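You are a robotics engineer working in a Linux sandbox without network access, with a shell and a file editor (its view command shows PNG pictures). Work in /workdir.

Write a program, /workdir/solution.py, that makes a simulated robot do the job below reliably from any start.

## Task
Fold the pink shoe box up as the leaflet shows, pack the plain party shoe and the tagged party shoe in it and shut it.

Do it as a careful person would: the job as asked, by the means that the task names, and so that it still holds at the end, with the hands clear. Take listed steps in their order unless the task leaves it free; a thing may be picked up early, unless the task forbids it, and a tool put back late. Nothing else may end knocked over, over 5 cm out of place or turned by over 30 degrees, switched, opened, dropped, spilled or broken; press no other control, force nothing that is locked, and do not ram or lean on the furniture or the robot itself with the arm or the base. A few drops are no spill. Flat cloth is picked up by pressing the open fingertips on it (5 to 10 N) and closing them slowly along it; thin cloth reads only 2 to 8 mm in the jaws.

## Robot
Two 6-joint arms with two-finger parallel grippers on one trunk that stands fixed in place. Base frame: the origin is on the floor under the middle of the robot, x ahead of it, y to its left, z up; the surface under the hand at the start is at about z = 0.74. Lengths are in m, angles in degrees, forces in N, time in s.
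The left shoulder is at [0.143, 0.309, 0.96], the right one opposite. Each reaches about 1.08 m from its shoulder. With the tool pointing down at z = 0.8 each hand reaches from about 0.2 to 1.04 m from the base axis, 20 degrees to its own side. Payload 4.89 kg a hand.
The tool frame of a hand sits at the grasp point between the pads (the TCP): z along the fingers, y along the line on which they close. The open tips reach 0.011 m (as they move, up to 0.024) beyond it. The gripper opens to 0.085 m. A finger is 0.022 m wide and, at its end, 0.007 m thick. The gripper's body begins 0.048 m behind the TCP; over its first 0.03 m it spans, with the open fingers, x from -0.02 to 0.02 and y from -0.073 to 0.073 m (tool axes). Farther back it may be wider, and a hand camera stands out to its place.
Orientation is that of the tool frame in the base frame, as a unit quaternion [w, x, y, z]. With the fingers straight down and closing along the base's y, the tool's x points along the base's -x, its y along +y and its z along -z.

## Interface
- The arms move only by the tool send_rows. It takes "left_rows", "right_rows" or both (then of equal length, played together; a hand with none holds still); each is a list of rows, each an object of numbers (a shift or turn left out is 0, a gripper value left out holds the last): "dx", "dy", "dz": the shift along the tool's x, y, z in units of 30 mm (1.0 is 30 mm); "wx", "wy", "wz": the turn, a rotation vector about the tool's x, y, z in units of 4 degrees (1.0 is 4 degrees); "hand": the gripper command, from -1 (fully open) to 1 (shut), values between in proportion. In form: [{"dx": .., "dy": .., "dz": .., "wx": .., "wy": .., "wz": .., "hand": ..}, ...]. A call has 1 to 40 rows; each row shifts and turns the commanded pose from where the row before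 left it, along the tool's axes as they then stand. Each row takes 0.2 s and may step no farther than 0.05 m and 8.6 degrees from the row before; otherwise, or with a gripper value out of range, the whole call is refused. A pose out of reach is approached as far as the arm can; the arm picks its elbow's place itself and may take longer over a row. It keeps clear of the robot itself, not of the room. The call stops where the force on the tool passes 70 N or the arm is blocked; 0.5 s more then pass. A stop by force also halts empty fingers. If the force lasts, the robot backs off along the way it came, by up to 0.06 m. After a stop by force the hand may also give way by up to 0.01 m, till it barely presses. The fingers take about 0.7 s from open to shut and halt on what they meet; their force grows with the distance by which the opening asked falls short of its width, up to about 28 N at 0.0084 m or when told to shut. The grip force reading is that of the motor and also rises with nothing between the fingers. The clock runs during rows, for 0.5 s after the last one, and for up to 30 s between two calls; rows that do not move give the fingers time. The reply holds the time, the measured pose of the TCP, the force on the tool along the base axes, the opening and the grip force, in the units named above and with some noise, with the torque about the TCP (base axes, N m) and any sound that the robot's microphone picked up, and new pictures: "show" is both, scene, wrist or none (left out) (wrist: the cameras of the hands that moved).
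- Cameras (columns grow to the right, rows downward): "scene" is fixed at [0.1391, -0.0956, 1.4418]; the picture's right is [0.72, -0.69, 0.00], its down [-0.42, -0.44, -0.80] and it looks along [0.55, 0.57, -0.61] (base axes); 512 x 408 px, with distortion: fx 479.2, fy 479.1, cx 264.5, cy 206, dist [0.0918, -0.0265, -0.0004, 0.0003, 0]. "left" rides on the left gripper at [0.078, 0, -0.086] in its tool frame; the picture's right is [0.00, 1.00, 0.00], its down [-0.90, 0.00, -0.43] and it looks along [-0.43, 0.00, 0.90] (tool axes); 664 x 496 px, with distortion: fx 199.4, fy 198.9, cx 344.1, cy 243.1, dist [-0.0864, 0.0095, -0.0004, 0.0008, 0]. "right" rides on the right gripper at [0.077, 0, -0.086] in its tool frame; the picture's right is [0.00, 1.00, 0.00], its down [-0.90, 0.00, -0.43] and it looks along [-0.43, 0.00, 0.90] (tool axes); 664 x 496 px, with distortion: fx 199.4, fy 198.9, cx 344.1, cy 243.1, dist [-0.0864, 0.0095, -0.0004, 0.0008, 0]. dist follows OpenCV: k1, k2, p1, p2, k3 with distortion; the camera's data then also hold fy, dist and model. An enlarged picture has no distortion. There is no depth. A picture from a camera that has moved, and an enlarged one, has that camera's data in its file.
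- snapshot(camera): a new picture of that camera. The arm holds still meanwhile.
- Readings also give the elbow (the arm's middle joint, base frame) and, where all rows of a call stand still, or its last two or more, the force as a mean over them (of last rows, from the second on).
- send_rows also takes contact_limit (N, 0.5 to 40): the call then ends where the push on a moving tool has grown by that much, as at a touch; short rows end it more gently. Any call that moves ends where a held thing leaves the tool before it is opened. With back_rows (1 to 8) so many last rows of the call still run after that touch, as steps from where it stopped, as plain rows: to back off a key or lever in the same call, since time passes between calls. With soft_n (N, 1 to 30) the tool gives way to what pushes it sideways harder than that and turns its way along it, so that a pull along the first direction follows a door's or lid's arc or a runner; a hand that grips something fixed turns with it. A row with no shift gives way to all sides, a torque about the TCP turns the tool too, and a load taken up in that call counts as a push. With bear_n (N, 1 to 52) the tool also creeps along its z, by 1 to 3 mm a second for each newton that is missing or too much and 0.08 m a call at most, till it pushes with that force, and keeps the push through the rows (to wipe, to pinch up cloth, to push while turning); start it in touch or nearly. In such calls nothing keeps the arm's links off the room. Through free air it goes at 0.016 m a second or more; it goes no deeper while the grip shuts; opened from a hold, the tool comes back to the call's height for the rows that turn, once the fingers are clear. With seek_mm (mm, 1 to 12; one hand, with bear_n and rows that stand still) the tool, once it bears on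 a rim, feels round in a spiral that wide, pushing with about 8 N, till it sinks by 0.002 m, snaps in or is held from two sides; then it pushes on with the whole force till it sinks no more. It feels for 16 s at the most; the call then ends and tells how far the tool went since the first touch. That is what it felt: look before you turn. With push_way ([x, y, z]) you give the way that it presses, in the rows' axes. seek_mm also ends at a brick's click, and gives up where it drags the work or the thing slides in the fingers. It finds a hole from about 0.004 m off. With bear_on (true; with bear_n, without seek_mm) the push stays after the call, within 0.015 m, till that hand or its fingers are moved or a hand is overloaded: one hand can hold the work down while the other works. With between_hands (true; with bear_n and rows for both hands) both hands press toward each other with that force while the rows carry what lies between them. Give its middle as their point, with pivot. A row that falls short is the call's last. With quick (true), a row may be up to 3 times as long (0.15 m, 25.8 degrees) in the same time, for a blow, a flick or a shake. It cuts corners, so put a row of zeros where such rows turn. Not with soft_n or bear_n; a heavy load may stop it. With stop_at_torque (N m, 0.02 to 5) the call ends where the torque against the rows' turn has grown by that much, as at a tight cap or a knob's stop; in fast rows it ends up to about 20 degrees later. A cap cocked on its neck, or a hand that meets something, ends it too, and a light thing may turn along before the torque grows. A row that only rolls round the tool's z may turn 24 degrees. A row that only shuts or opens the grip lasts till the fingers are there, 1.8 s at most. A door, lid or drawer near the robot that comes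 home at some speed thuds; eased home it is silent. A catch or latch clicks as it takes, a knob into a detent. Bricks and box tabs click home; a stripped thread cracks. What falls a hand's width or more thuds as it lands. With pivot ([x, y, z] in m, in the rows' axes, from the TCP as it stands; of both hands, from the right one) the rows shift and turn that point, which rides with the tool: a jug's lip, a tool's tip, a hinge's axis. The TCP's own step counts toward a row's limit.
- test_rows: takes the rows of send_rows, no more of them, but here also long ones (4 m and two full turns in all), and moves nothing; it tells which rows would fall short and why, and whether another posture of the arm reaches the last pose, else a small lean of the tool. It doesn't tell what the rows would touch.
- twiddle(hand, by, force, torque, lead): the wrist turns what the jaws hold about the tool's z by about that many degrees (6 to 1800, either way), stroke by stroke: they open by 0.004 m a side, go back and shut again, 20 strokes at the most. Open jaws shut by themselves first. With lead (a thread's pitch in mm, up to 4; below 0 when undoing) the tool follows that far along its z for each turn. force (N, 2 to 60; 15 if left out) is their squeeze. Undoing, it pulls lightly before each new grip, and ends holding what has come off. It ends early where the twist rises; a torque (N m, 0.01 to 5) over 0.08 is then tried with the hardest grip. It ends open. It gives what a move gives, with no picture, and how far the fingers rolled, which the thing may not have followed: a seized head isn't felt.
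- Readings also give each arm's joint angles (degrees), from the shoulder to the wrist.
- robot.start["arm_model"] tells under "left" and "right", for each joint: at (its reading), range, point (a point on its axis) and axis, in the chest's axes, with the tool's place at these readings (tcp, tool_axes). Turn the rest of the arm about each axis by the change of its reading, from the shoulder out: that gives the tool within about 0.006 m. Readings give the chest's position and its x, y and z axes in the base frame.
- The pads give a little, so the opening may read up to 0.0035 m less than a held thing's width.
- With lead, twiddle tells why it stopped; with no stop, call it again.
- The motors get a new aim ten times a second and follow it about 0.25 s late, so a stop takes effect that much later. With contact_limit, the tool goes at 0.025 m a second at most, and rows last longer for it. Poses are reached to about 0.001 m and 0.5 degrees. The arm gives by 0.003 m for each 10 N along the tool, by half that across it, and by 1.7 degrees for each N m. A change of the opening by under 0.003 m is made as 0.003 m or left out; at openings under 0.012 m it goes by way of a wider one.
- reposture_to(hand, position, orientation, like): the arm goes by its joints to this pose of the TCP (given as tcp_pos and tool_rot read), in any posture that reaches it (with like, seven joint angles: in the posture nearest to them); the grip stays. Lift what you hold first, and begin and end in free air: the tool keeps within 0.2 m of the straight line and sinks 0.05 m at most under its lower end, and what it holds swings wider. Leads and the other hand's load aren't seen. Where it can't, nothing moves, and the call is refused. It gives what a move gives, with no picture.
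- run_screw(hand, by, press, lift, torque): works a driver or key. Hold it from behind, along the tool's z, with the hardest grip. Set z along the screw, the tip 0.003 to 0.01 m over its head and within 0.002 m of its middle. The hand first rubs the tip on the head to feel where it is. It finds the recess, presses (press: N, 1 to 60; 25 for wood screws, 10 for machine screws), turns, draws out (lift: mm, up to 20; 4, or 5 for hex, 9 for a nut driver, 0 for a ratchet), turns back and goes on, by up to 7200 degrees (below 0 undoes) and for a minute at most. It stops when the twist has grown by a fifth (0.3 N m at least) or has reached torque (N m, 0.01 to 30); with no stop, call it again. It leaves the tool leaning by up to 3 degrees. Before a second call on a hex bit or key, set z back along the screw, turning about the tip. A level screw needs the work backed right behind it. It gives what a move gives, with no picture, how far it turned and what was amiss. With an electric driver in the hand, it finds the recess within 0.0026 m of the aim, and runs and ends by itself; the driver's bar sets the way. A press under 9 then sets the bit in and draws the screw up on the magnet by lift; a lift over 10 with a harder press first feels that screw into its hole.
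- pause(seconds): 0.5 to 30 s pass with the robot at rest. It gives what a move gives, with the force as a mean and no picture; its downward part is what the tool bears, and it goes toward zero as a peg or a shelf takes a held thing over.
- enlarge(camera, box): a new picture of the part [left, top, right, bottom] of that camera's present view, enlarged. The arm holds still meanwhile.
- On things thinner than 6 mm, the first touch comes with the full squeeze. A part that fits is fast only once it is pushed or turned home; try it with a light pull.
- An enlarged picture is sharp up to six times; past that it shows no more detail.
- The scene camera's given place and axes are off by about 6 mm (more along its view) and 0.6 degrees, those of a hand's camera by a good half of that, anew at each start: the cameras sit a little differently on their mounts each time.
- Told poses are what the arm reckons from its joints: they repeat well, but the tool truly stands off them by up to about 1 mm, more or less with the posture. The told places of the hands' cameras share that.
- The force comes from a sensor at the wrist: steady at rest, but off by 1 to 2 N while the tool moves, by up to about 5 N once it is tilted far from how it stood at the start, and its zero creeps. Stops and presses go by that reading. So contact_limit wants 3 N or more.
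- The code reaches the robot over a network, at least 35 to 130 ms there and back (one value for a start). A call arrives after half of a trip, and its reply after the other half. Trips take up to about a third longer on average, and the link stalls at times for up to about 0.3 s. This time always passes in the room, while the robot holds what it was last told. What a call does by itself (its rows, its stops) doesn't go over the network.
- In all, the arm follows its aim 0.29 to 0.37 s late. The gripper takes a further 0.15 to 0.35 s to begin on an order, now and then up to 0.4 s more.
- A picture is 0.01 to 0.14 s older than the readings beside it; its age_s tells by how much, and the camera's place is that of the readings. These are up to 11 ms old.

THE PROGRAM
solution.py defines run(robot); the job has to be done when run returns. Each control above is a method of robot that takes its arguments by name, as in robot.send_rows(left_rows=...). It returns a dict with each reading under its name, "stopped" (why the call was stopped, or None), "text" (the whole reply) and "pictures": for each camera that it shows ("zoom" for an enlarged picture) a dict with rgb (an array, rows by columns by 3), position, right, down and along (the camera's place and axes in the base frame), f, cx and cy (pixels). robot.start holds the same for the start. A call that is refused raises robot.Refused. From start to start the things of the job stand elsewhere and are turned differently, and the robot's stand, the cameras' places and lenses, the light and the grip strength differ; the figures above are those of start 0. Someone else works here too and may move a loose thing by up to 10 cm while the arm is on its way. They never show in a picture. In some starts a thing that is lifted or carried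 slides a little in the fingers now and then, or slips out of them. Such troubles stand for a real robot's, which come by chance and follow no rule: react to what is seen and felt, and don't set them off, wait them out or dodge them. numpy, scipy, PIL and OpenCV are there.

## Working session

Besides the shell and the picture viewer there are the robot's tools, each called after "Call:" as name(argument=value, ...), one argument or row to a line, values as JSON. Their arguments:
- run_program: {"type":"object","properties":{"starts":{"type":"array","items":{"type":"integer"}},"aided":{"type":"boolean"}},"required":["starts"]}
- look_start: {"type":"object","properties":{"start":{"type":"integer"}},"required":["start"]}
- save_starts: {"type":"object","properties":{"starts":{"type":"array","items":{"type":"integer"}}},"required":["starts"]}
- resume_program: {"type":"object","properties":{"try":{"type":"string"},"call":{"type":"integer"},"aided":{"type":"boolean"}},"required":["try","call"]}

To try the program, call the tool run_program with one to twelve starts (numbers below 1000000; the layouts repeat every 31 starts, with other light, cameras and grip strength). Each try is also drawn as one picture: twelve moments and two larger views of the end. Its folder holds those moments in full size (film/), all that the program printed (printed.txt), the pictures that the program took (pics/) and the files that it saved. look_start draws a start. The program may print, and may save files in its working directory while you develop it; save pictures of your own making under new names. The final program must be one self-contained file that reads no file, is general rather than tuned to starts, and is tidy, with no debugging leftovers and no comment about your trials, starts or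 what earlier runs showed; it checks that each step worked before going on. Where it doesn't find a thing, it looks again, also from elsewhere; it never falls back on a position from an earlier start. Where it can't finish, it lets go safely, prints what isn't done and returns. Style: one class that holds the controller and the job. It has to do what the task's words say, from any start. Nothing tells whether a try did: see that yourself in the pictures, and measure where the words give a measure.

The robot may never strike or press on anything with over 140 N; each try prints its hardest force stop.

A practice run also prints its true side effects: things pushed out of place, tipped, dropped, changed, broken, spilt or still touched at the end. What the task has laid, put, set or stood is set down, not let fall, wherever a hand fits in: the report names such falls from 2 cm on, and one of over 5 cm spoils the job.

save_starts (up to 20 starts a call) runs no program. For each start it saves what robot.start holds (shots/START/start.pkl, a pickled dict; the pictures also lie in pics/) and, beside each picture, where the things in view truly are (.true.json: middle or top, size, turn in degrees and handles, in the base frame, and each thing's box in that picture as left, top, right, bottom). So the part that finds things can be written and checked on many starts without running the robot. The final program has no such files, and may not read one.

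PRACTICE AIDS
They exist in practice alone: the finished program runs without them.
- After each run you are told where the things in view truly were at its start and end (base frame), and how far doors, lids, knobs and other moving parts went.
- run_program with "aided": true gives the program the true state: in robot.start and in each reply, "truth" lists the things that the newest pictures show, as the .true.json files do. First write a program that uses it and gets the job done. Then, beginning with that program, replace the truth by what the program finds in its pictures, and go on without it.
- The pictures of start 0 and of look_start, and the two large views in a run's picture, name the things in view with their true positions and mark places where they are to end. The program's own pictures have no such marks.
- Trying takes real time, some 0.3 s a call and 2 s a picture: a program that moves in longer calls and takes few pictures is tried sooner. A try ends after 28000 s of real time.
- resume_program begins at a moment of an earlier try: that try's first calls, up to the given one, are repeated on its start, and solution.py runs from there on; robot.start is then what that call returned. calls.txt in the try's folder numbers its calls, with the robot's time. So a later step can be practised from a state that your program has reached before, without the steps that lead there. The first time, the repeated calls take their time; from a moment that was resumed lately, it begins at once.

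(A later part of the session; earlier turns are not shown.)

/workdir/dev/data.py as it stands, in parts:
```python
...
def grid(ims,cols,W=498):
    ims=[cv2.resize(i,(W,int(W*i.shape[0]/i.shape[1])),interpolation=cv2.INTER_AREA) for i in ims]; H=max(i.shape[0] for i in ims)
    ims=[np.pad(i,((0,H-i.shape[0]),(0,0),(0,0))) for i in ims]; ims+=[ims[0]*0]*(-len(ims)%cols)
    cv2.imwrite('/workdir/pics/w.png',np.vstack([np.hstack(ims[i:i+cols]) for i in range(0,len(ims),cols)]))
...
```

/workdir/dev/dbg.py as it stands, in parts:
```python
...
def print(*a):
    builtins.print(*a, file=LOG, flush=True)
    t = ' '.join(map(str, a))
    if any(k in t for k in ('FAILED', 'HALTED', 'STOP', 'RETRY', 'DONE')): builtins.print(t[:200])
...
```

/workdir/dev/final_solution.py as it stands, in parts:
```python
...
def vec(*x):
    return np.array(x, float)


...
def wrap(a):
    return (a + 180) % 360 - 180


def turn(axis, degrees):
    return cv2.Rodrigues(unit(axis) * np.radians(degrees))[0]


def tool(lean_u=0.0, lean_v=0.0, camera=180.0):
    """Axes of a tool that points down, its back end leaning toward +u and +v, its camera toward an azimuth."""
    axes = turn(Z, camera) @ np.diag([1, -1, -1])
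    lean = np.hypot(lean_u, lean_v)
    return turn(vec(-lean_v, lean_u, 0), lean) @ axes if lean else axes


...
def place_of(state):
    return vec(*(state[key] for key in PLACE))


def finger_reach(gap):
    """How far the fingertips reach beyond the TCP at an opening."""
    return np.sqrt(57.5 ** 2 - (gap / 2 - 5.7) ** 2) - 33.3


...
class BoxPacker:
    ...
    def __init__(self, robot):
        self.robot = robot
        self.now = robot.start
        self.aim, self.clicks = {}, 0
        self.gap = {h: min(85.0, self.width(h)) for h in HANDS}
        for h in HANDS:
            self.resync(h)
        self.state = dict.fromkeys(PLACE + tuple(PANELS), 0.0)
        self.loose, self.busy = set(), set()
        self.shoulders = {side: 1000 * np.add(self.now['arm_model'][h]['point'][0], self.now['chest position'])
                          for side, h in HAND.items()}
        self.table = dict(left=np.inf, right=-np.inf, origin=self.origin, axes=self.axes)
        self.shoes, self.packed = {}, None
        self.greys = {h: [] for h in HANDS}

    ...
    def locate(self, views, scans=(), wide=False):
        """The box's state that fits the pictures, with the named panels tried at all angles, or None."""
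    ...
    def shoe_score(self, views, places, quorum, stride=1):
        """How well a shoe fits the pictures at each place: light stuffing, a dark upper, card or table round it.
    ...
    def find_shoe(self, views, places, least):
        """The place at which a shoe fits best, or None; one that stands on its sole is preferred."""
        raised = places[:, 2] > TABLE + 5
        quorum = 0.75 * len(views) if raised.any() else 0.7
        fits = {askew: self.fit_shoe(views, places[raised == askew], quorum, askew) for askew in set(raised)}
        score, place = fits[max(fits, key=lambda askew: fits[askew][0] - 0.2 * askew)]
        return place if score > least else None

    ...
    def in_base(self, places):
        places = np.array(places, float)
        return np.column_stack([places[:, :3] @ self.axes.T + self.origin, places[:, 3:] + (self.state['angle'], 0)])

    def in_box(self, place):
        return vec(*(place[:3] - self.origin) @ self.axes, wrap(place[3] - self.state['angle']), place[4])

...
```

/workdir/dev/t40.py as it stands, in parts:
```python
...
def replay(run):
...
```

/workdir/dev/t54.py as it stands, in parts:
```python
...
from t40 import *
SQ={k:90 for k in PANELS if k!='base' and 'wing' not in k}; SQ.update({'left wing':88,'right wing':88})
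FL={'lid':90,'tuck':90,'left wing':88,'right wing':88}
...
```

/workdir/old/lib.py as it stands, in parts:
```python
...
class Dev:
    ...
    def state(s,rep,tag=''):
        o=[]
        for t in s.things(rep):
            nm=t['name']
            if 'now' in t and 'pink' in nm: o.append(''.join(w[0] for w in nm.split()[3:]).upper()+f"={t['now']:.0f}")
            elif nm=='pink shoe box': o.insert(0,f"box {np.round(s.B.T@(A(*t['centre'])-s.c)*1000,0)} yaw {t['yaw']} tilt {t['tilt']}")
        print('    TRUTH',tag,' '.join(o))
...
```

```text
truly, parts that move: pink shoe box front wall turns from 90 (shut) to 0 (open) degrees: 0 at the start, 0 to 148.7 on the way, 89.2 at the end; pink shoe box right front ear turns from 90 (shut) to 0 (open) degrees: -0 at the start, -35.4 to 155 on the way, 89.6 at the end; pink shoe box left front ear turns from 90 (shut) to 0 (open) degrees: -0 at the start, -35.4 to 158.4 on the way, 89.6 at the end; pink shoe box right outer wall turns from 90 (shut) to 0 (open) degrees: 0 at the start, -0.1 to 90.6 on the way, 89.6 at the end; pink shoe box left outer wall turns from 90 (shut) to 0 (open) degrees: 0 at the start, -0.1 to 90.5 on the way, 89.6 at the end; pink shoe box right wall top turns from 90 (shut) to 0 (open) degrees: 0 at the start, 0 to 92.5 on the way, 87.8 at the end; pink shoe box right inner wall turns from 90 (shut) to 0 (open) degrees: 0 at the start, 0 to 126.6 on the way, 92.4 at the end; pink shoe box left wall top turns from 90 (shut) to 0 (open) degrees: 0 at the start, -0.7 to 90.8 on the way, 85.6 at the end
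excess [np.int64(0), np.int64(0)] -4312.5
The box is folded, packed and shut.

start 516: the program ran to its end; ended at 790 s after 362 calls; force stops 0; side effects: none; picture: runs/129_start516/film.png
truly, at the start (base frame, m): pink shoe box middle [0.372, 0.426, 0.741], turned -67.0 degrees; plain party shoe middle [0.618, 0.698, 0.76], turned 2.0 degrees; pink shoe box inside top [0.375, 0.428, 0.743], turned -67.0 degrees; tagged party shoe middle [0.578, 0.189, 0.76], turned 2.0 degrees; pink shoe box back wall middle [0.464, 0.465, 0.741], turned to -0.0 degrees (shut 90.0, open 0.0); pink shoe box left back ear middle [0.409, 0.59, 0.741], turned to 0.0 degrees (shut 90.0, open 0.0); pink shoe box lid middle [0.555, 0.504, 0.741], turned to -0.0 degrees (shut 90.0, open 0.0); pink shoe box left lid wing middle [0.509, 0.616, 0.741], turned to 0.0 degrees (shut 90.0, open 0.0); pink shoe box left outer wall middle [0.317, 0.555, 0.741], turned to 0.0 degrees (shut 90.0, open 0.0); pink shoe box tuck flap middle [0.643, 0.542, 0.741], turned to -0.0 degrees (shut 90.0, open 0.0); pink shoe box left wall top middle [0.303, 0.587, 0.741], turned to 0.0 degrees (shut 90.0, open 0.0); pink shoe box right lid wing middle [0.604, 0.394, 0.741], turned to 0.0 degrees (shut 90.0, open 0.0); pink shoe box right back ear middle [0.516, 0.34, 0.741], turned to 0.0 degrees (shut 90.0, open 0.0); leather sole middle [0.625, -0.105, 0.782], turned -180.0 degrees; pink shoe box left inner wall middle [0.289, 0.618, 0.741], turned to 0.0 degrees (shut 90.0, open 0.0); steel shank middle [0.665, -0.026, 0.779], turned -180.0 degrees
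truly, at the end (base frame, m): pink shoe box right wall top middle [0.569, 0.098, 0.805], turned to 85.9 degrees (shut 90.0, open 0.0); pink shoe box left wall top middle [0.674, 0.28, 0.805], turned to 88.0 degrees (shut 90.0, open 0.0); pink shoe box right lid wing middle [0.571, 0.105, 0.779], turned to 88.7 degrees (shut 90.0, open 0.0); pink shoe box right outer wall middle [0.567, 0.095, 0.773], turned to 89.6 degrees (shut 90.0, open 0.0); pink shoe box left lid wing middle [0.669, 0.274, 0.779], turned to 87.9 degrees (shut 90.0, open 0.0); pink shoe box right inner wall middle [0.57, 0.101, 0.774], turned to 93.8 degrees (shut 90.0, open 0.0); pink shoe box left outer wall middle [0.675, 0.283, 0.773], turned to 89.6 degrees (shut 90.0, open 0.0); pink shoe box left inner wall middle [0.672, 0.277, 0.774], turned to 92.4 degrees (shut 90.0, open 0.0); pink shoe box lid middle [0.621, 0.189, 0.803], turned to 90.1 degrees (shut 90.0, open 0.0); leather sole middle [0.625, -0.105, 0.782], turned -180.0 degrees; leaflet middle [0.838, 0.486, 0.873], turned -92.0 degrees; steel shank middle [0.665, -0.026, 0.779], turned -180.0 degrees; pink shoe box tuck flap middle [0.564, 0.222, 0.773], turned to 89.6 degrees (shut 90.0, open 0.0); pink shoe box front wall middle [0.561, 0.224, 0.773], turned to 89.1 degrees (shut 90.0, open 0.0); pink shoe box back wall middle [0.68, 0.155, 0.773], turned to 91.2 degrees (shut 90.0, open 0.0); sole rest middle [0.625, -0.08, 0.77], turned -180.0 degrees
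truly, parts that move: pink shoe box back wall turns from 90 (shut) to 0 (open) degrees: -0 at the start, -0.3 to 154.3 on the way, 91.2 at the end; pink shoe box left back ear turns from 90 (shut) to 0 (open) degrees: 0 at the start, -52 to 155.9 on the way, 89.6 at the end; pink shoe box lid turns from 90 (shut) to 0 (open) degrees: -0 at the start, -0.4 to 90.1 on the way, 90.1 at the end; pink shoe box left lid wing turns from 90 (shut) to 0 (open) degrees: 0 at the start, -0.2 to 94.9 on the way, 87.9 at the end; pink shoe box left outer wall turns from 90 (shut) to 0 (open) degrees: 0 at the start, 0 to 90.6 on the way, 89.6 at the end; pink shoe box tuck flap turns from 90 (shut) to 0 (open) degrees: -0 at the start, -1.2 to 116.1 on the way, 89.6 at the end; pink shoe box left wall top turns from 90 (shut) to 0 (open) degrees: 0 at the start, -0.8 to 93.1 on the way, 88 at the end; pink shoe box right lid wing turns from 90 (shut) to 0 (open) degrees: 0 at the start, 0 to 94.6 on the way, 88.7 at the end
excess [np.int64(0), np.int64(448)] -4001.1992
The box is folded, packed and shut.
```

```bash
cd /workdir/dev; sed -n 268,490p steps.py
```

```text
                 for a in range(48, 139, 10) for k in [np.interp(a, (88, 138), (0, 1))]]
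        self.move({'right': sweep[:-2]}, step=20)
        self.move({'right': sweep[-2:]}, step=8)
        self.move({'right': [behind(a, -30, 52, tool(15, -20, 120)) for a in (145, 152, 160, 168)]}, step=4)
        self.dwell(12); self.say('back bent'); self.ang('back bent')
        self.expect({'back': 92, 'lid': 0, 'left back ear': -35, 'right back ear': -35})
        back = [behind(a, -30, 52, tool(np.interp(a, (85, 140), (45, 15)), -30, 120)) for a in range(150, 79, -10)]
        self.move({'right': back + [self.pose((130, -190, 70), tool(30, -30, 120)),
                                    self.pose((90, -250, 190), tool(0, -30, 150))]}, step=20)
        self.shift('left', 110 * Z)
        self.park(1, -1)

    def face(self, side):
        """Slide the box to where a side wall can be folded."""
        if side < 0:
            self.arrange((640, 0, -46), [FLAPS, EARS_OUT, (-45, 40, -330, -230)],
                         [(-1, (15, -265, 50), -16, -34), (-1, (-20, -105, 110), -37, 0),
                          (-1, (127, -179, 76), 4, -27), (-1, (-118, -190, 120), -12, -15), (1, (-4, 40, 3), 0, 15)])
        else:
            self.arrange((590, -20, -22), [(-70, 70, -112, 241), (-132, 135, 0, 185), (-45, 40, 230, 330)],
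                         [(1, (15, 265, 50), -16, 34), (1, (127, 179, 76), 4, 27), (-1, (-4, -40, 36), 0, -15)],
                         left=455)

    def hold_base(self, side):
        """See to it that a hand holds the box down, at a place where the other can fold its wall."""
        if not self.busy:
            self.face(-side)
        if HAND[side] not in self.busy:
            self.hold(HAND[side], vec(-4, side * 40, 2.6), tool(0, side * 15, 180 - 90 * side), (-36, side * 50, 117))

    def leave_base(self, side):
        self.shift(HAND[side], 25 * Z)
        self.shift(HAND[side], vec(-35, side * 40, 95))
        self.park(side)

    def ear_path(self, side, end, angles):
        hinge, poses = vec(end * 69, side * 105, 24), []
        for a in angles:
            if end > 0:
                axes = tool(np.interp(a, (-30, 60), (4, -23)), side * np.interp(a, (40, 110), (27, 15)),
                            180 - side * np.interp(a, (40, 100), (90, 0)))
                radius = np.interp(a, (40, 90), (60, 46))
            else:
                axes = tool(np.interp(a, (70, 130), (-12, 5)), side * 15)
                radius = np.interp(a, (0, 70), (54, 46))
            poses += self.push_arc(hinge, side * V, -end * U, radius, [a], axes)
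        return poses

    def fold_ear(self, side, end, name):
        """Bend an ear so far in that it springs back to the line of the side wall."""
        self.hold_base(-side)
        h, out, up, ahead = HAND[side], side * self.axes @ V, 75 * Z, self.axes @ U
        path = self.ear_path(side, end, range(-50 - 10 * (end > 0), 161, 10))
        p, axes, _ = path[0]
        self.move({h: [(p + 1.6 * up + 65 * out - 50 * (end + 1) * ahead, axes, 0), (p + 0.7 * up + 55 * out, axes, 0),
                       (p + 25 * out, axes, 0), path[0]]})
        self.move({h: path}, step=12)
        self.dwell(10); self.say('ear')
        self.expect({name: 88})
        back = self.ear_path(side, end, range(150, 89, -10))
        p, axes, _ = back[-1]
        self.move({h: back + [(p + 28 * out, axes, 0), (p + 45 * out + up - 20 * ahead, axes, 0)]}, step=15)
        self.park(side)

    def roll_path(self, side):
        """Poses in which one finger stands a side wall up and rolls it over while the other comes to lie behind it."""
        out, poses = side * V, []

        def way(angle):
            return cos(angle) * out + sin(angle) * Z

        def add(point, facing, lean, slant, gap=0, behind=None):
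            axes, across, normal = turn(U, -side * lean) @ tool(-slant), way(-lean), way(facing - 90)
            finger = point + slant * U + normal * (1.3 + 11 * abs(normal @ axes[:, 0]) + 2.5 * abs(normal @ across))
            if behind:
                gap = (109.6 + behind - finger @ out) / cos(lean) - 3.5
            poses.append(self.pose(finger + (3.5 + gap / 2) * across, axes, gap))
        for outer, top, inner, radius, *hand in (
                (0, 0, 40, 27, 35, 15), (6, 5, 48, 26, 35, 15), (18, 8, 52, 26, 35, 15), (32, 8, 54, 26, 33, 20),
                (46, 8, 54, 27, 30, 26, 10), (60, 8, 54, 28, 27, 32, 25), (75, 8, 54, 29, 24, 37, 40),
                (90, 10, 55, 31, 20, 37, 55), (90, 30, 55, 33, 20, 37, 50), (90, 48, 56, 35, 18, 37, 0, 12),
                (90, 65, 57, 37, 13, 37, 0, 9), (90, 78, 60, 39, 7, 37, 0, 6), (90, 86, 68, 40, 2, 37, 0, 4),
                (90, 88, 79, 40, 0, 37, 0, 2)):
            facing = outer + top + inner
            crease = 108.3 * out + 1.3 * Z + 63.2 * way(outer) + 6.7 * way(outer + top)
            add(crease + radius * way(facing), facing, *hand)
        return poses

    def fold_side(self, side):
        """Stand a side wall up, roll it over the ears and press it down until its tabs click."""
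        h, lifter, astride = HAND[side], tool(camera=270), tool(-37)
        self.hold_base(-side)
        self.move({h: self.pose((-4, side * 250, 110), lifter)})
        self.lift_edge(h, vec(-4, side * 177, 0), side * V, 61.2, lifter, 15, 68, 0.8); self.ang('rest')
        path = self.roll_path(side)
        axes = self.axes.T @ path[0][1]
        self.move({h: [self.pose((15, side * 265, 50), axes), self.pose((15, side * 245, 14), axes), path[0]]}, step=15)
        self.move({h: path[1:8]}, step=10)
        self.move({h: path[8:]}, step=5); self.ang('rolled')
        self.move({h: self.pose((37, side * 105, 26), astride, 14)}, wait=2)
        self.leave_base(-side)
        self.busy.add(h)
        self.clicks = 0
        self.expect({f'{h} {part}': 90 for part in ('outer', 'top', 'inner')})
        for gap, newtons in ((7.5, 40), (4.5, 50), (7.5, 52), (1, 52)):
            self.grip(h, gap)
            self.bear(h, newtons, 4); self.say(f'pressed {self.clicks}', [h]); self.ang()
            if self.clicks:
                break
        else:
            self.hold_base(-side)
        self.move({h: self.pose(self.tip(h) + 3 * Z, astride, 26)}, wait=3)
        self.move({h: self.pose((-20, side * 105, 110), astride, 26)})
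        self.park(side)

    def locked(self, h):
        """Whether a side wall stands rolled over; from then on it holds the ears and the other walls square."""
        parts = [f'{h} {part}' for part in ('outer', 'top', 'inner')]
        square = dict.fromkeys(['front', 'back', f'{h} front ear', f'{h} back ear', *parts], 90)
        self.loose -= set(parts[1:])
        for _ in range(2):
            self.state.update(square)
            if self.stands(parts[0], 78):
                self.state.update(square)
                self.loose -= set(square)
                return True
        self.expect(dict.fromkeys(parts, self.state[parts[0]]))
        self.look(*parts)
        return False

    def build_side(self, side):
        h = HAND[side]
        for end, name in ((1, h + ' back ear'), (-1, h + ' front ear')):
            self.achieve(lambda: self.fold_ear(side, end, name), lambda: self.stands(name, 50),
                         f'the {name} does not stay in')
        self.achieve(lambda: self.fold_side(side), lambda: self.locked(h), f'the {h} wall is not locked')
        if self.busy:
            self.leave_base(-side)

    # Packing the shoes

    def holding(self, place, hand, gap=0.0, back=0.0):
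        """The pose of a hand, with the axes given in the shoe's own, that holds by its waist a shoe at a place."""
        place = vec(*place)
        shoe = turn(Z, place[3]) @ turn(V, place[4])
        axes = shoe @ hand
        return self.pose(place[:3] + shoe @ vec(-8, 0, 18) - back * axes[:, 2], axes, 46)[:2] + (gap,)

    def stance(self, side, place):
        """The least lean toward the heel, and cant, with which an arm reaches a shoe and then the box."""
        def cost(lean, cant):
            poses = (self.holding(place, tool(-lean, -cant)),
                     self.holding(place + (0, 0, 50, 0, 0), tool(-lean, -cant), back=60),
                     self.holding((-20, -17 * side, 52, -90 * side, 18), tool(-lean)))
            return abs(lean - place[4]) + 2 * cant + np.max([self.strain(side, pose) for pose in poses], 0).sum()
        return min(product(range(15, 50, 5), range(0, 25, 5)), key=lambda angles: cost(*angles))

    def shoe_in_box(self, views):
        """The place of a shoe, other than the one packed before, that is in the box or on a side wall, or None."""
        level, leaning = product((-16, 0, 16), [2.6], [0]), product((-60, -45, -30, 30, 45, 60), [35], (-25, 25))
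        places = [(u, v, z, heading, pitch) for v, z, pitch in (*level, *leaning)
                  for u, heading in product(range(-40, 41, 8), (-105, -90, -75, 75, 90, 105))]
        place = self.find_shoe(views, self.in_base(places), 0.8)
        return None if place is None else self.in_box(place)

    def seated(self, place, least):
        """Whether a shoe stands lengthwise on the floor of the box, at least so far toward its back."""
        if place is None or place[0] < least:
            return False
        return (np.abs(np.abs(place[1:]) - (0, 2.6, 90, 0)) < (22, 3, 20, 9)).all()

    def make_room(self, side):
        self.arrange((620, 0, -42), [TRAY], [(-1, (-29, -8, 100), 0, -15), (1, (-25, 235, 58), -40, 0)], due=side)

    def stray_shoe(self):
        """The place of a shoe that lies in, on or against the box, as seen from four sides, or None."""
        views = self.look()
        for side, h in HAND.items():
            self.move({h: self.viewpoint(side, (-45, side * 50, 215), tool(-20))}, wait=2, strict=False)
            views.append(self.snap(h))
            self.park(side)
        places = [(u, v, z, heading, pitch)
                  for u, v, heading in product(range(-90, 51, 14), range(-168, 169, 14), range(0, 360, 20))
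                  for z, pitch in ((2, 0), (35, -25), (35, 25), (48, -38), (48, 38), (66, 0))]
        place = self.find_shoe(views, self.in_base(places), 0.9)
        return None if place is None else self.in_box(place)

    def seek_shoe(self, side, first):
        """Look for a shoe on its side of the table, from several places if need be; draw the box away if it is near.

        What shines on the table can hide a shoe from one place, so each search has another place first.
        """
        h = HAND[side]
        self.make_room(side)
        for u, v, lean in np.roll([(130, 270, 25), (200, 230, 10), (-20, 260, 10)], -first, 0):
            self.move({h: self.viewpoint(side, (u, side * v, 275), tool(-lean))}, wait=2, strict=False)
            found = self.spot_shoe(side, [self.snap(h)], 1.25)
            if found is not None:
                if self.room(place_of(self.state), [TRAY], [found, behind_heel(found)]).min() > 10:
                    return self.in_box(found)
                break
        self.park(side)
        stray = self.stray_shoe()
        if stray is not None and (found is None or stray[2] > 12):
            return stray
        if side not in self.shoes:
            raise RuntimeError('a shoe cannot be found')
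        self.make_room(side)
        return self.in_box(self.shoes[side])

    def hover_over(self, side, place):
        """Hover over a shoe and check that it is still there; returns its place and the stance."""
        lean, cant = self.stance(side, place); print('stance', lean, cant)
        way = [self.holding(place + (0, 0, 50, 0, 0), tool(-lean, -cant), 80, back) for back in (130, 60)]
        self.move({HAND[side]: way}, wait=2, strict=False)
        if place[2] > 1:
            return place, lean, cant
        seen = self.find_shoe([self.snap(HAND[side])], self.in_base([place]), 0.95)
        if seen is None or np.abs(wrap(self.in_box(seen) - place)).max() > 15:
            raise Halted('a shoe is not where it was seen')
        return self.in_box(seen), lean, cant

    def lower(self, h, way, hand):
```

View /workdir/runs/129_start489/film.png

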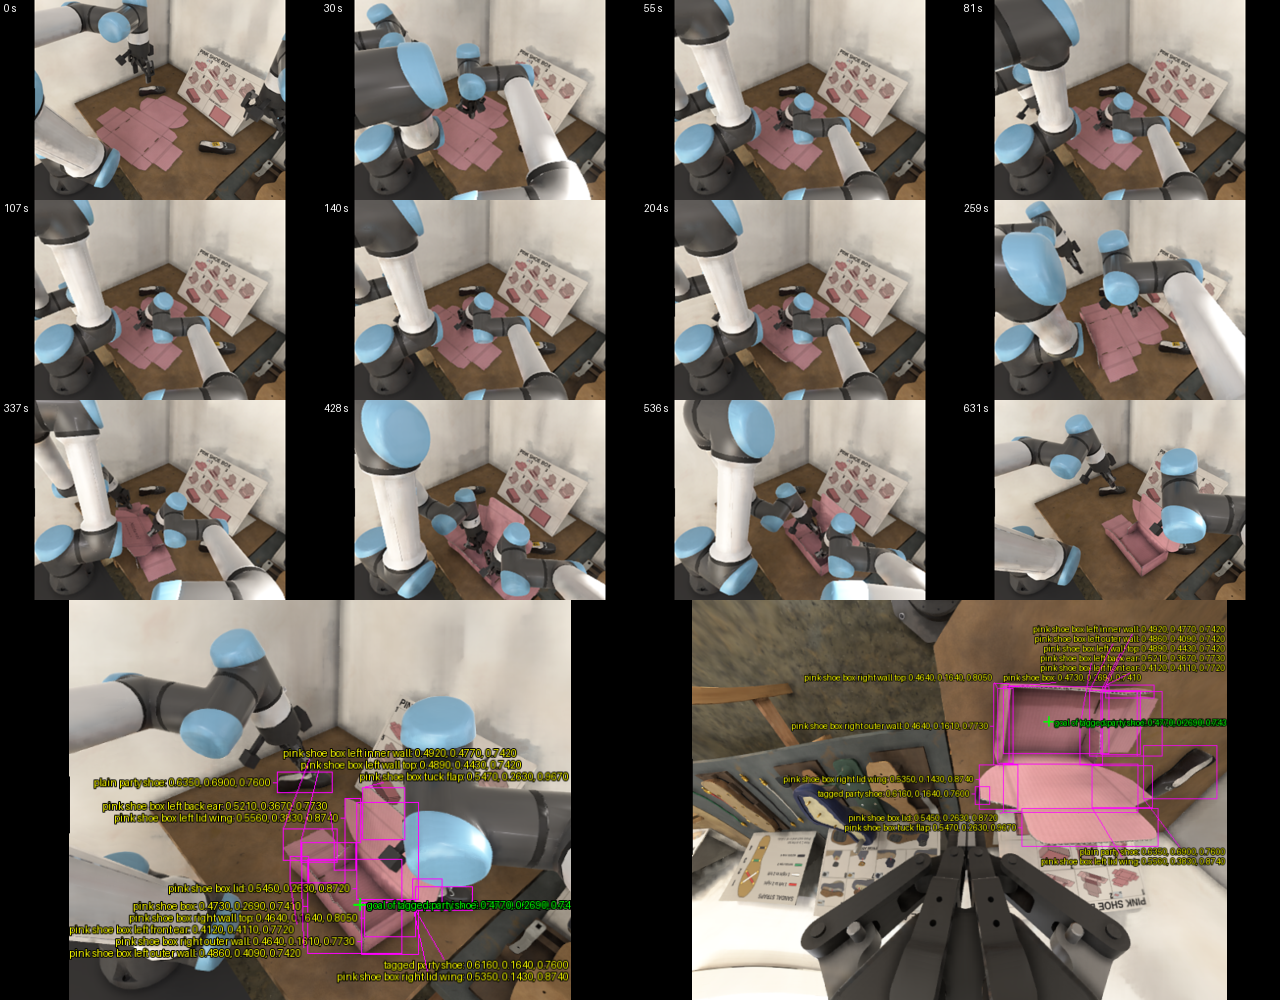

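```bash
cd /workdir/runs; awk '{printf "%s:%s:%s ", $1, $2, substr($4,1,4)}' 129_start489/calls.txt | cut -c2200-; echo; ls 129_start489/pics | grep png | tail -50 | tr '\n' ' '; echo; echo; awk '{printf "%s:%s:%s ", $1, $2, substr($4,1,4)}' 129_start495/calls.txt | cut -c3500-; echo;  ls 129_start495/pics | grep png | tail -50 | tr '\n' ' '
```

```text
:324.2:send 160:336.8:paus 161:342.7:send 162:344.2:send 163:347.3:send 164:347.4:snap 165:347.5:snap 166:348.1:snap 167:348.3:snap 168:353.1:send 169:353.2:snap 170:353.4:snap 171:355.4:send 172:357.5:send 173:362.0:send 174:363.5:send 175:364.8:send 176:368.3:send 177:368.4:snap 178:368.5:snap 179:372.5:send 180:372.6:snap 181:372.7:snap 182:375.0:send 183:375.9:send 184:378.2:send 185:378.3:snap 186:384.3:send 187:391.4:send 188:402.0:paus 189:405.9:send 190:408.2:send 191:408.2:snap 192:412.1:send 193:417.2:send 194:427.8:paus 195:431.5:send 196:434.0:send 197:434.1:snap 198:437.5:send 199:439.6:send 200:441.5:send 201:442.4:send 202:445.3:send 203:446.6:send 204:453.5:send 205:457.1:paus 206:460.0:send 207:464.5:send 208:468.6:send 209:472.8:send 210:473.8:send 211:475.1:send 212:476.0:send 213:477.5:send 214:480.9:send 215:483.5:send 216:488.2:send 217:489.7:send 218:491.2:send 219:493.7:send 220:493.8:snap 221:493.9:snap 222:494.6:snap 223:494.7:snap 224:499.3:send 225:499.4:snap 226:499.5:snap 227:501.5:send 228:503.6:send 229:506.7:send 230:508.2:send 231:509.5:send 232:513.0:send 233:513.1:snap 234:513.2:snap 235:517.1:send 236:517.2:snap 237:517.3:snap 238:519.5:send 239:520.4:send 240:522.7:send 241:522.8:snap 242:528.8:send 243:535.8:send 244:546.4:paus 245:550.3:send 246:552.6:send 247:552.7:snap 248:556.3:send 249:557.8:send 250:559.5:send 251:561.2:send 252:562.7:send 253:564.1:send 254:566.2:send 255:570.6:send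 256:570.7:snap 257:570.8:snap 258:571.3:snap 259:571.5:snap 260:576.0:send 261:576.1:snap 262:576.2:snap 263:578.4:send 264:579.3:send 265:581.6:send 266:581.7:snap 267:585.1:send 268:586.6:send 269:589.0:send 270:590.7:send 271:592.2:send 272:593.7:send 273:595.8:send 274:600.1:send 275:600.2:snap 276:600.3:snap 277:600.8:snap 278:600.9:snap 279:605.5:send 280:605.6:snap 281:605.8:snap 282:607.9:send 283:608.8:send 284:611.1:send 285:611.2:snap 286:614.7:send 287:616.2:send 288:617.7:send 289:620.2:send 290:621.7:send 291:623.2:send 292:625.1:send 293:629.4:send 294:629.5:snap 295:629.7:snap 296:631.4:send 

147_right.png 148_left.png 149_right.png 152_left.png 153_right.png 160_left.png 162_right.png 164_left.png 165_right.png 197_left.png 198_right.png 199_left.png 200_right.png 202_left.png 203_right.png 211_left.png 212_right.png 214_left.png 215_right.png 220_right.png 227_right.png 234_right.png 259_left.png 260_right.png 261_left.png 262_right.png 264_left.png 265_right.png 273_left.png 274_right.png 276_left.png 277_right.png 281_left.png 288_left.png 298_left.png 299_right.png 300_left.png 301_right.png 303_left.png 304_right.png 308_left.png 318_left.png 319_right.png 320_left.png 321_right.png 323_left.png 324_right.png 328_left.png 338_left.png 339_right.png 

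nap 245:561.6:send 246:564.1:send 247:567.0:send 248:567.1:snap 249:568.1:send 250:574.2:send 251:574.3:snap 252:575.8:send 253:580.1:send 254:580.2:snap 255:583.6:send 256:585.6:send 257:586.9:send 258:588.5:send 259:592.0:send 260:592.0:snap 261:592.1:snap 262:597.9:send 263:598.0:snap 264:598.0:snap 265:603.2:send 266:606.3:send 267:608.3:send 268:609.9:send 269:613.4:send 270:613.5:snap 271:613.6:snap 272:615.8:snap 273:615.9:snap 274:620.0:send 275:620.1:snap 276:620.2:snap 277:622.2:send 278:624.3:send 279:627.2:send 280:628.8:send 281:630.1:send 282:633.6:send 283:633.7:snap 284:633.8:snap 285:636.2:send 286:636.2:snap 287:639.0:send 288:639.0:snap 289:640.4:send 290:643.0:send 291:645.5:send 292:645.5:snap 293:646.5:send 294:653.5:send 295:653.5:snap 296:655.0:send 297:658.4:send 298:658.4:snap 299:660.8:send 300:663.0:send 301:664.3:send 302:665.8:send 303:669.4:send 304:669.4:snap 305:669.5:snap 306:671.5:snap 307:671.6:snap 308:675.4:send 309:675.5:snap 310:675.5:snap 311:677.5:send 312:679.6:send 313:684.1:send 314:685.7:send 315:687.0:send 316:690.6:send 317:690.6:snap 318:690.7:snap 319:693.7:send 320:693.7:snap 321:693.8:snap 322:696.5:send 323:698.1:send 324:702.4:send 325:715.0:paus 326:717.4:send 327:719.0:send 328:720.1:send 329:723.6:send 330:723.9:snap 331:724.0:snap 332:726.9:send 333:727.0:snap 334:727.0:snap 335:729.7:send 336:731.3:send 337:737.6:send 338:742.2:send 339:744.5:send 340:746.2:send 341:748.4:send 342:748.4:snap 343:751.7:send 344:753.2:send 345:754.7:send 346:756.5:send 347:763.2:send 348:764.7:send 349:767.5:send 350:769.6:send 351:772.4:send 352:774.6:send 353:776.5:send 354:780.8:send 355:783.8:send 356:794.3:paus 357:797.0:send 358:800.2:send 359:800.2:snap 360:800.3:snap 361:803.3:send 

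238_left.png 263_left.png 264_right.png 265_left.png 266_right.png 268_left.png 269_right.png 276_left.png 277_right.png 280_left.png 282_left.png 284_left.png 286_left.png 290_left.png 293_right.png 296_right.png 303_left.png 304_right.png 306_left.png 307_right.png 313_left.png 314_right.png 315_left.png 317_right.png 319_left.png 320_right.png 327_left.png 328_right.png 330_right.png 332_right.png 336_right.png 340_left.png 343_left.png 349_left.png 350_right.png 351_left.png 352_right.png 354_left.png 355_right.png 363_left.png 364_right.png 366_left.png 367_right.png 376_left.png 377_right.png 379_left.png 381_right.png 389_left.png 407_left.png 408_right.png 
```

```bash
cd /workdir/dev; cat t52.py; cat > t63.py <<'EOF'
from t40 import *
r='/workdir/runs/129_start495/pics/'
ims=[]
for n in ('332_right','336_right','340_left','343_left','349_left','350_right'):
    im=cv2.imread(r+n+'.png'); ims.append(cv2.resize(im[40:400,100:580],None,fx=1.5,fy=1.5))
grid(ims,2,720)
EOF
python3 t63.py; ls -la ../pics/w.png pics/w.png 2>/dev/null
```

```text
"placements for shutting on the near layouts, the box sliding 26 mm while the tuck is folded"
from t18 import *
A=[]; NS['print']=lambda *a,**k: A.append(a) if a[0]=='arrange' else None
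rng=np.random.default_rng(0)
def seq(r,d): return np.array([[(h[0]-d.origin)@d.axes for h in row] for row in r.rows]),np.array([[d.axes.T@h[1] for h in row] for row in r.rows])
def trial(r,d,T):
    d.approach=lambda h:d.move(h()); r.place(d); r.rows.clear(); d.fold_tuck(); m1=margins(seq(r,d),*place_of(d.state),T)
    d.state.update(zip('xy',(d.origin+26*d.axes@U)[:2])); d.arrange=lambda *a,**k:None; r.place(d); r.rows.clear(); d.close_lid()
    return m1,margins(seq(r,d),*place_of(d.state),T)
if __name__=='__main__':
  for n,M in marks().items():
    near=n in (20,24,28,30)
    if not near and len(sys.argv)<2 and n: continue
    for i in range(4 if near else 1):
        T=dict(M['table']); 
        for k in ('left','right','front'): T[k]+=rng.normal()*6*(i>0)
        r=Rec(); d=Plan.__new__(Plan); d.thick=3; Steps.__init__(d,r); d.state.update(x=545,y=330,angle=rng.uniform(-18,8),front=90,back=90) if near or not n else d.state.update(x=620,y=0,angle=-42); d.table=T; d.out=[]; r.place(d)
        d.achieve=lambda *a:None; A.clear(); d.shut(); g=place_of(d.state); m1,m2=trial(r,d,M['table'])
        print(n,g.round(),A[-1][6],fmt(m1),'|',fmt(m2))
-rw-r--r-- 1 agent agent 2731545 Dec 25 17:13 ../pics/w.png
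```

View /workdir/pics/w.png

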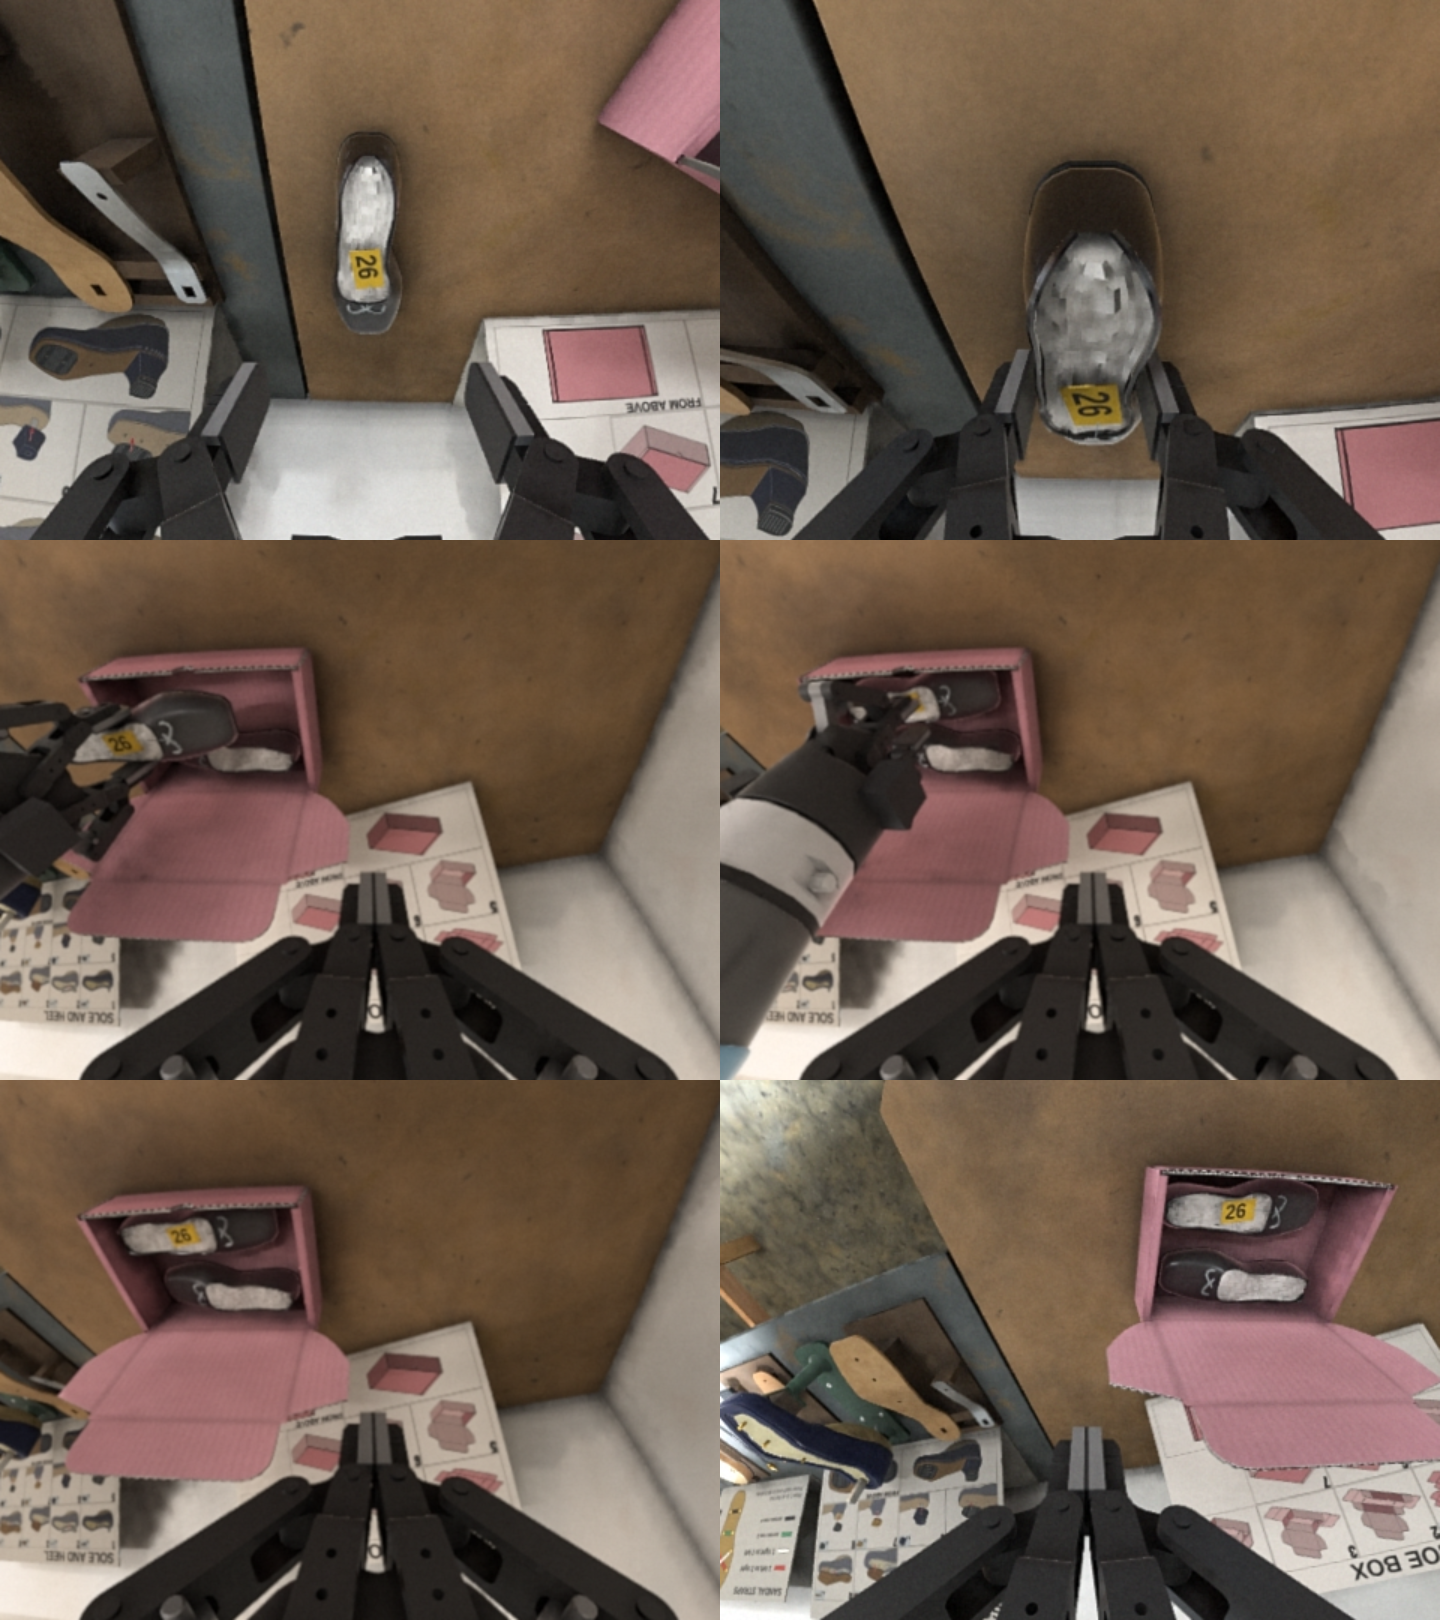

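```bash
cd /workdir/dev; cat t18.py t31.py; grep -n "def slip" -A22 vision.py; grep -h "down |r" ../runs/1[01][0-9]_start*/log.txt | awk '{print $6}' | tr -d ']' | sort -n | uniq -c | awk '{printf "%s:%s ", $2, $1}'; echo;  grep -h "down |l" ../runs/1[01][0-9]_start*/log.txt | tail -4
```

```text
"dry run of the whole job on the surveyed layouts: placements and margins"
from kin import *
S=stages(); place_of=NS['place_of']
LOG=[]
NS['print']=lambda *a,**k: LOG.append(a) if a[0]=='front' else None
class Plan(Dry):
    log=LOG
    def slide(s,goal,depth=0): s.state.update(zip(PLACE,goal))
    drag=slide
    def hold(s,h,spot,axes,above): s.move({h:s.pose(spot+above,axes)}); s.press(h,spot,axes,40)
    def look(s,*a): return []
    def spot_shoe(s,*a): pass
    def achieve(s,step,*a):
        n=step.__name__
        if n=='raise_front':
            s.robot.place(s); s.robot.rows.clear(); step(); r=s.robot.rows
            S['front']=np.array([[(h[0]-s.origin)@s.axes for h in row] for row in r])[::2],np.array([[s.axes.T@h[1] for h in row] for row in r])[::2]
        if n=='raise_back':
            s.robot.place(s); s.robot.rows.clear(); step(); r=s.robot.rows
            S['back']=np.array([[(h[0]-s.origin)@s.axes for h in row] for row in r])[::2],np.array([[s.axes.T@h[1] for h in row] for row in r])[::2]
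        k={'raise_front':'front','raise_back':'back','close_lid':'shut'}.get(n)
        if k: s.rep(k)
    def rep(s,k,extra=''):
        g=[s.state[j] for j in PLACE]; m=margins(S[k],*g,s.table); extra+='R'*(k=='front' and s.log[-1][1]<0) if k=='front' else ''; m.pop('arms') if m['arms']>25 else 0
        dep=((s.origin-s.table['origin'])@s.table['axes'])[0]-s.table['front']
        s.out.append(f"{k[:2]}({g[0]:.0f},{g[1]:.0f},{g[2]:.0f};{dep:.0f}){extra} "+' '.join(f'{k}={v:.0f}' for k,v in m.items() if v<(10 if k[:2] in('j6','be','wa') else 20)))
    def build_side(s,side): s.face(side); s.rep(HAND[side])
    def pack(s,side,u,h):
        a=place_of(s.state); s.make_room(side); b=place_of(s.state); rm=s.room(b,[NS['TRAY']],[s.shoes[side],NS['behind_heel'](s.shoes[side])]).min()
        place=s.in_box(s.shoes.pop(side)); lean,cant=s.stance(side,place)
        s.out.append(f'{HAND[side][0]}shoe{lean}/{cant} rm{rm:.0f} mv{np.hypot(*(b-a)[:2]):.0f}/{b[2]-a[2]:.0f}')
        s.robot.place(s); s.robot.rows.clear(); s.thick=42; s.hover_over=lambda side,place:(s.move({HAND[side]:[s.viewpoint(side,(130,side*270,275),tool(-25))]+[s.holding(place+(0,0,50,0,0),tool(-lean,-cant),80,b) for b in (130,60)]}),(place,lean,cant))[1]
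        s.stow(side,place,u,h); s.thick=3; r=s.robot.rows
        seq=np.array([[(h[0]-s.origin)@s.axes for h in row] for row in r])[::2],np.array([[s.axes.T@h[1] for h in row] for row in r])[::2]
        m=margins(seq,*[s.state[j] for j in PLACE],s.table); s.out[-1]+=' '+' '.join(f'{k}={v:.0f}' for k,v in m.items() if v<(10 if k[:2] in('j6','be','wa') else 20))
def plan(state,table,shoes):
    r=Rec(); d=Plan.__new__(Plan); d.thick=3; Steps.__init__(d,r); d.state.update(state); d.table=table; d.shoes=dict(shoes); d.out=[]; r.place(d)
    for st in (d.walls,d.right_side,d.left_side,d.shoes_in,d.shut): st()
    return '| '.join(d.out)
def marks():
    seen={}
    for f in sorted(glob.glob('/workdir/runs/0[5-9]*/m_calibrate.pkl')+glob.glob('/workdir/runs/1*/m_calibrate.pkl')):
        M=pickle.load(open(f,'rb')); n=int(f.split('start')[1].split('/')[0])%31
        if M['shoes'] and all(p is not None for p in M['shoes'].values()):
            M['shoes']={k:(p if len(p)==5 else vec(p[0],p[1],740,p[-1],0)) for k,p in M['shoes'].items()}; seen[n]=M if 'votes' in M['table'] or 'votes' not in seen.get(n,M)['table'] else seen[n]
    return dict(sorted(seen.items()))
if __name__=='__main__':
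    for n,M in marks().items(): print(n,plan(M['state'],M['table'],M['shoes']))
"dry plan with the planner's scores"
from t18 import *
import builtins
A=[]
NS['print']=lambda *a,**k: LOG.append(a) if a[0]=='front' else A.append(a) if a[0]=='arrange' else builtins.print(*a) if a[0]=='aside' else None
def aside(s,side,zones,way):
    s.robot.place(s); s.robot.rows.clear(); s.thick=42; s.hover_over=lambda side,place:(place,*s.stance(side,place))
    s.put_down=lambda h,way,hand: (s.shoes.__setitem__(side,s.in_base([way[-1]-(0,0,12,0,0)])[0]),Steps.put_down(s,h,way,hand))
    Steps.set_aside(s,side,zones,way); s.thick=3; r=s.robot.rows; del s.put_down
    seq=np.array([[(h[0]-s.origin)@s.axes for h in row] for row in r])[::2],np.array([[s.axes.T@h[1] for h in row] for row in r])[::2]
    s.out.append(f'ASIDE{side} '+fmt(margins(seq,*place_of(s.state),s.table)))
Plan.set_aside=aside; place_of=NS['place_of']
for n,M in marks().items():
    if len(sys.argv)>1 and str(n) not in sys.argv: continue
    A.clear(); p=plan(M['state'],M['table'],M['shoes'])
    first={}
    for a in A: first.setdefault(a[1],a)
    builtins.print(n,' '.join(f"{a[6]:.0f}({a[8]:.0f})/{min(a[7],default=0):.0f}" for a in list(first.values())[:4]), p if 'ASIDE' in p or len(sys.argv)>1 else '')
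309:    def slip(self, h, place):
310-        """How far toward its toe a shoe in the hand lies from a place, told by where its stuffing begins.
311-
312-        The glossy heel before it is dark, or mirrors the ground.
313-        """
314-        view, line = self.snap(h), np.array([*product(range(-140, 30), (-5, 0, 5), [33])])
315-        maps = sample(view['maps'], self.shoe_pixels(view, self.in_base([place]), line))
316-        light, ground, plain = maps.reshape(-1, 3, 3).mean(1).T
317-        paper = light - plain
318-        heel = np.where(light > 1, np.minimum(light + 0.5 * ground, paper + 0.4), 9)
319-        steps = {x - 64: paper[x + 2:x + 32].mean() - heel[x - 14:x - 2].mean() for x in range(14, 138)}
320-        best = max(steps, key=steps.get); self.note_slip(h, view, place, best, steps[best])
321-        return best if steps[best] > 1 else 0
322-
323-    def in_base(self, places):
324-        places = np.array(places, float)
325-        return np.column_stack([places[:, :3] @ self.axes.T + self.origin, places[:, 3:] + (self.state['angle'], 0)])
326-
327-    def in_box(self, place):
328-        return vec(*(place[:3] - self.origin) @ self.axes, wrap(place[3] - self.state['angle']), place[4])
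329-
330-    def survey(self, views):
331-        """Find the edges of the table, as distances from the blank along the table's own axes."""
-253:1 -244:1 -238:1 -189:1 -178:1 28:8 29:8 31:1 33:1 37:2 38:1 70:1 71:7 72:8 73:1 85:1 
[267] down |l [ -5 -15 70] F[ 1 -0 0] w43.9
[269] down |l [-5 6 21] F[ 2 -0 -0] w43.9
[255] down |l [ -4 -16 71] F[-1 -1 -1] w43.5
[257] down |l [-4 7 21] F[-1 0 -1] w43.5
```

```bash
cd /workdir/dev; cat > t64.py <<'EOF'
from t54 import *
run='129_start495'; v=replay(run)
import json
def tcp(w):
    R=np.column_stack([-0.90*np.array(w['down'])-0.43*np.array(w['along']),w['right'],-0.43*np.array(w['down'])+0.90*np.array(w['along'])]); R/=np.linalg.norm(R,axis=0)
    return 1000*w['position']-R@vec(78,0,-86),R
w=pic(v,run,'350_right'); p,R=tcp(w); T=tool(-14); a=np.degrees(np.arctan2(R[1,1],R[0,1])-np.arctan2(T[1,1],T[0,1])); o=p+R[:,2]*finger_reach(0)-turn(Z,a)@vec(15,-170,275)
v.state.update(SQ,x=o[0],y=o[1],angle=wrap(a),lid=0,tuck=0); v.state.update({'left wing':0,'right wing':0}); v.loose={'lid'}
views=[pic(v,run,'349_left'),w]; v.state=v.locate(views,wide=True); print(place_of(v.state))
pl=[(u,vv,2.6,90,0) for u in range(-45,-10,5) for vv in range(-25,26,8)]
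print('final',v.in_box(v.find_shoe(views,v.in_base(pl),0)),v.score)
for n,z,pt,vs in (('340_left',88,0,range(-90,0,6)),('343_left',52,18,range(-30,40,5))):
    w=pic(v,run,n); st=v.locate([w]); print(n,place_of(v.got).round(1),bool(st))
    pl=[(-29,vv,z,90,pt) for vv in vs]
    print([ (vv,round(float(s),2)) for vv,s in zip(vs,v.shoe_score([w],v.in_base(pl),1))])
EOF
python3 t64.py
```

```text
1 1.48 [580.1 603.6 740.  340.8   0. ]
-1 1.51 [535.2  89.2 740.   20.    0. ]
[542.1 320.4 -15. ]
final [-33.1 -16.3   2.6  91.6   0. ] 1.5765054
340_left [543.6 320.7 -14.9] True
[(-90, -0.01), (-84, -0.15), (-78, -0.17), (-72, -0.19), (-66, -0.03), (-60, 0.1), (-54, 0.23), (-48, 0.47), (-42, 0.84), (-36, 0.87), (-30, 0.68), (-24, 0.49), (-18, 0.36), (-12, 0.15), (-6, 0.03)]
343_left [543.6 320.5 -15.1] True
[(-30, 0.07), (-25, 0.14), (-20, 0.1), (-15, 0.07), (-10, 0.07), (-5, -0.04), (0, -0.19), (5, -0.22), (10, -0.39), (15, -0.45), (20, -0.42), (25, -0.45), (30, -0.57), (35, -0.47)]
```

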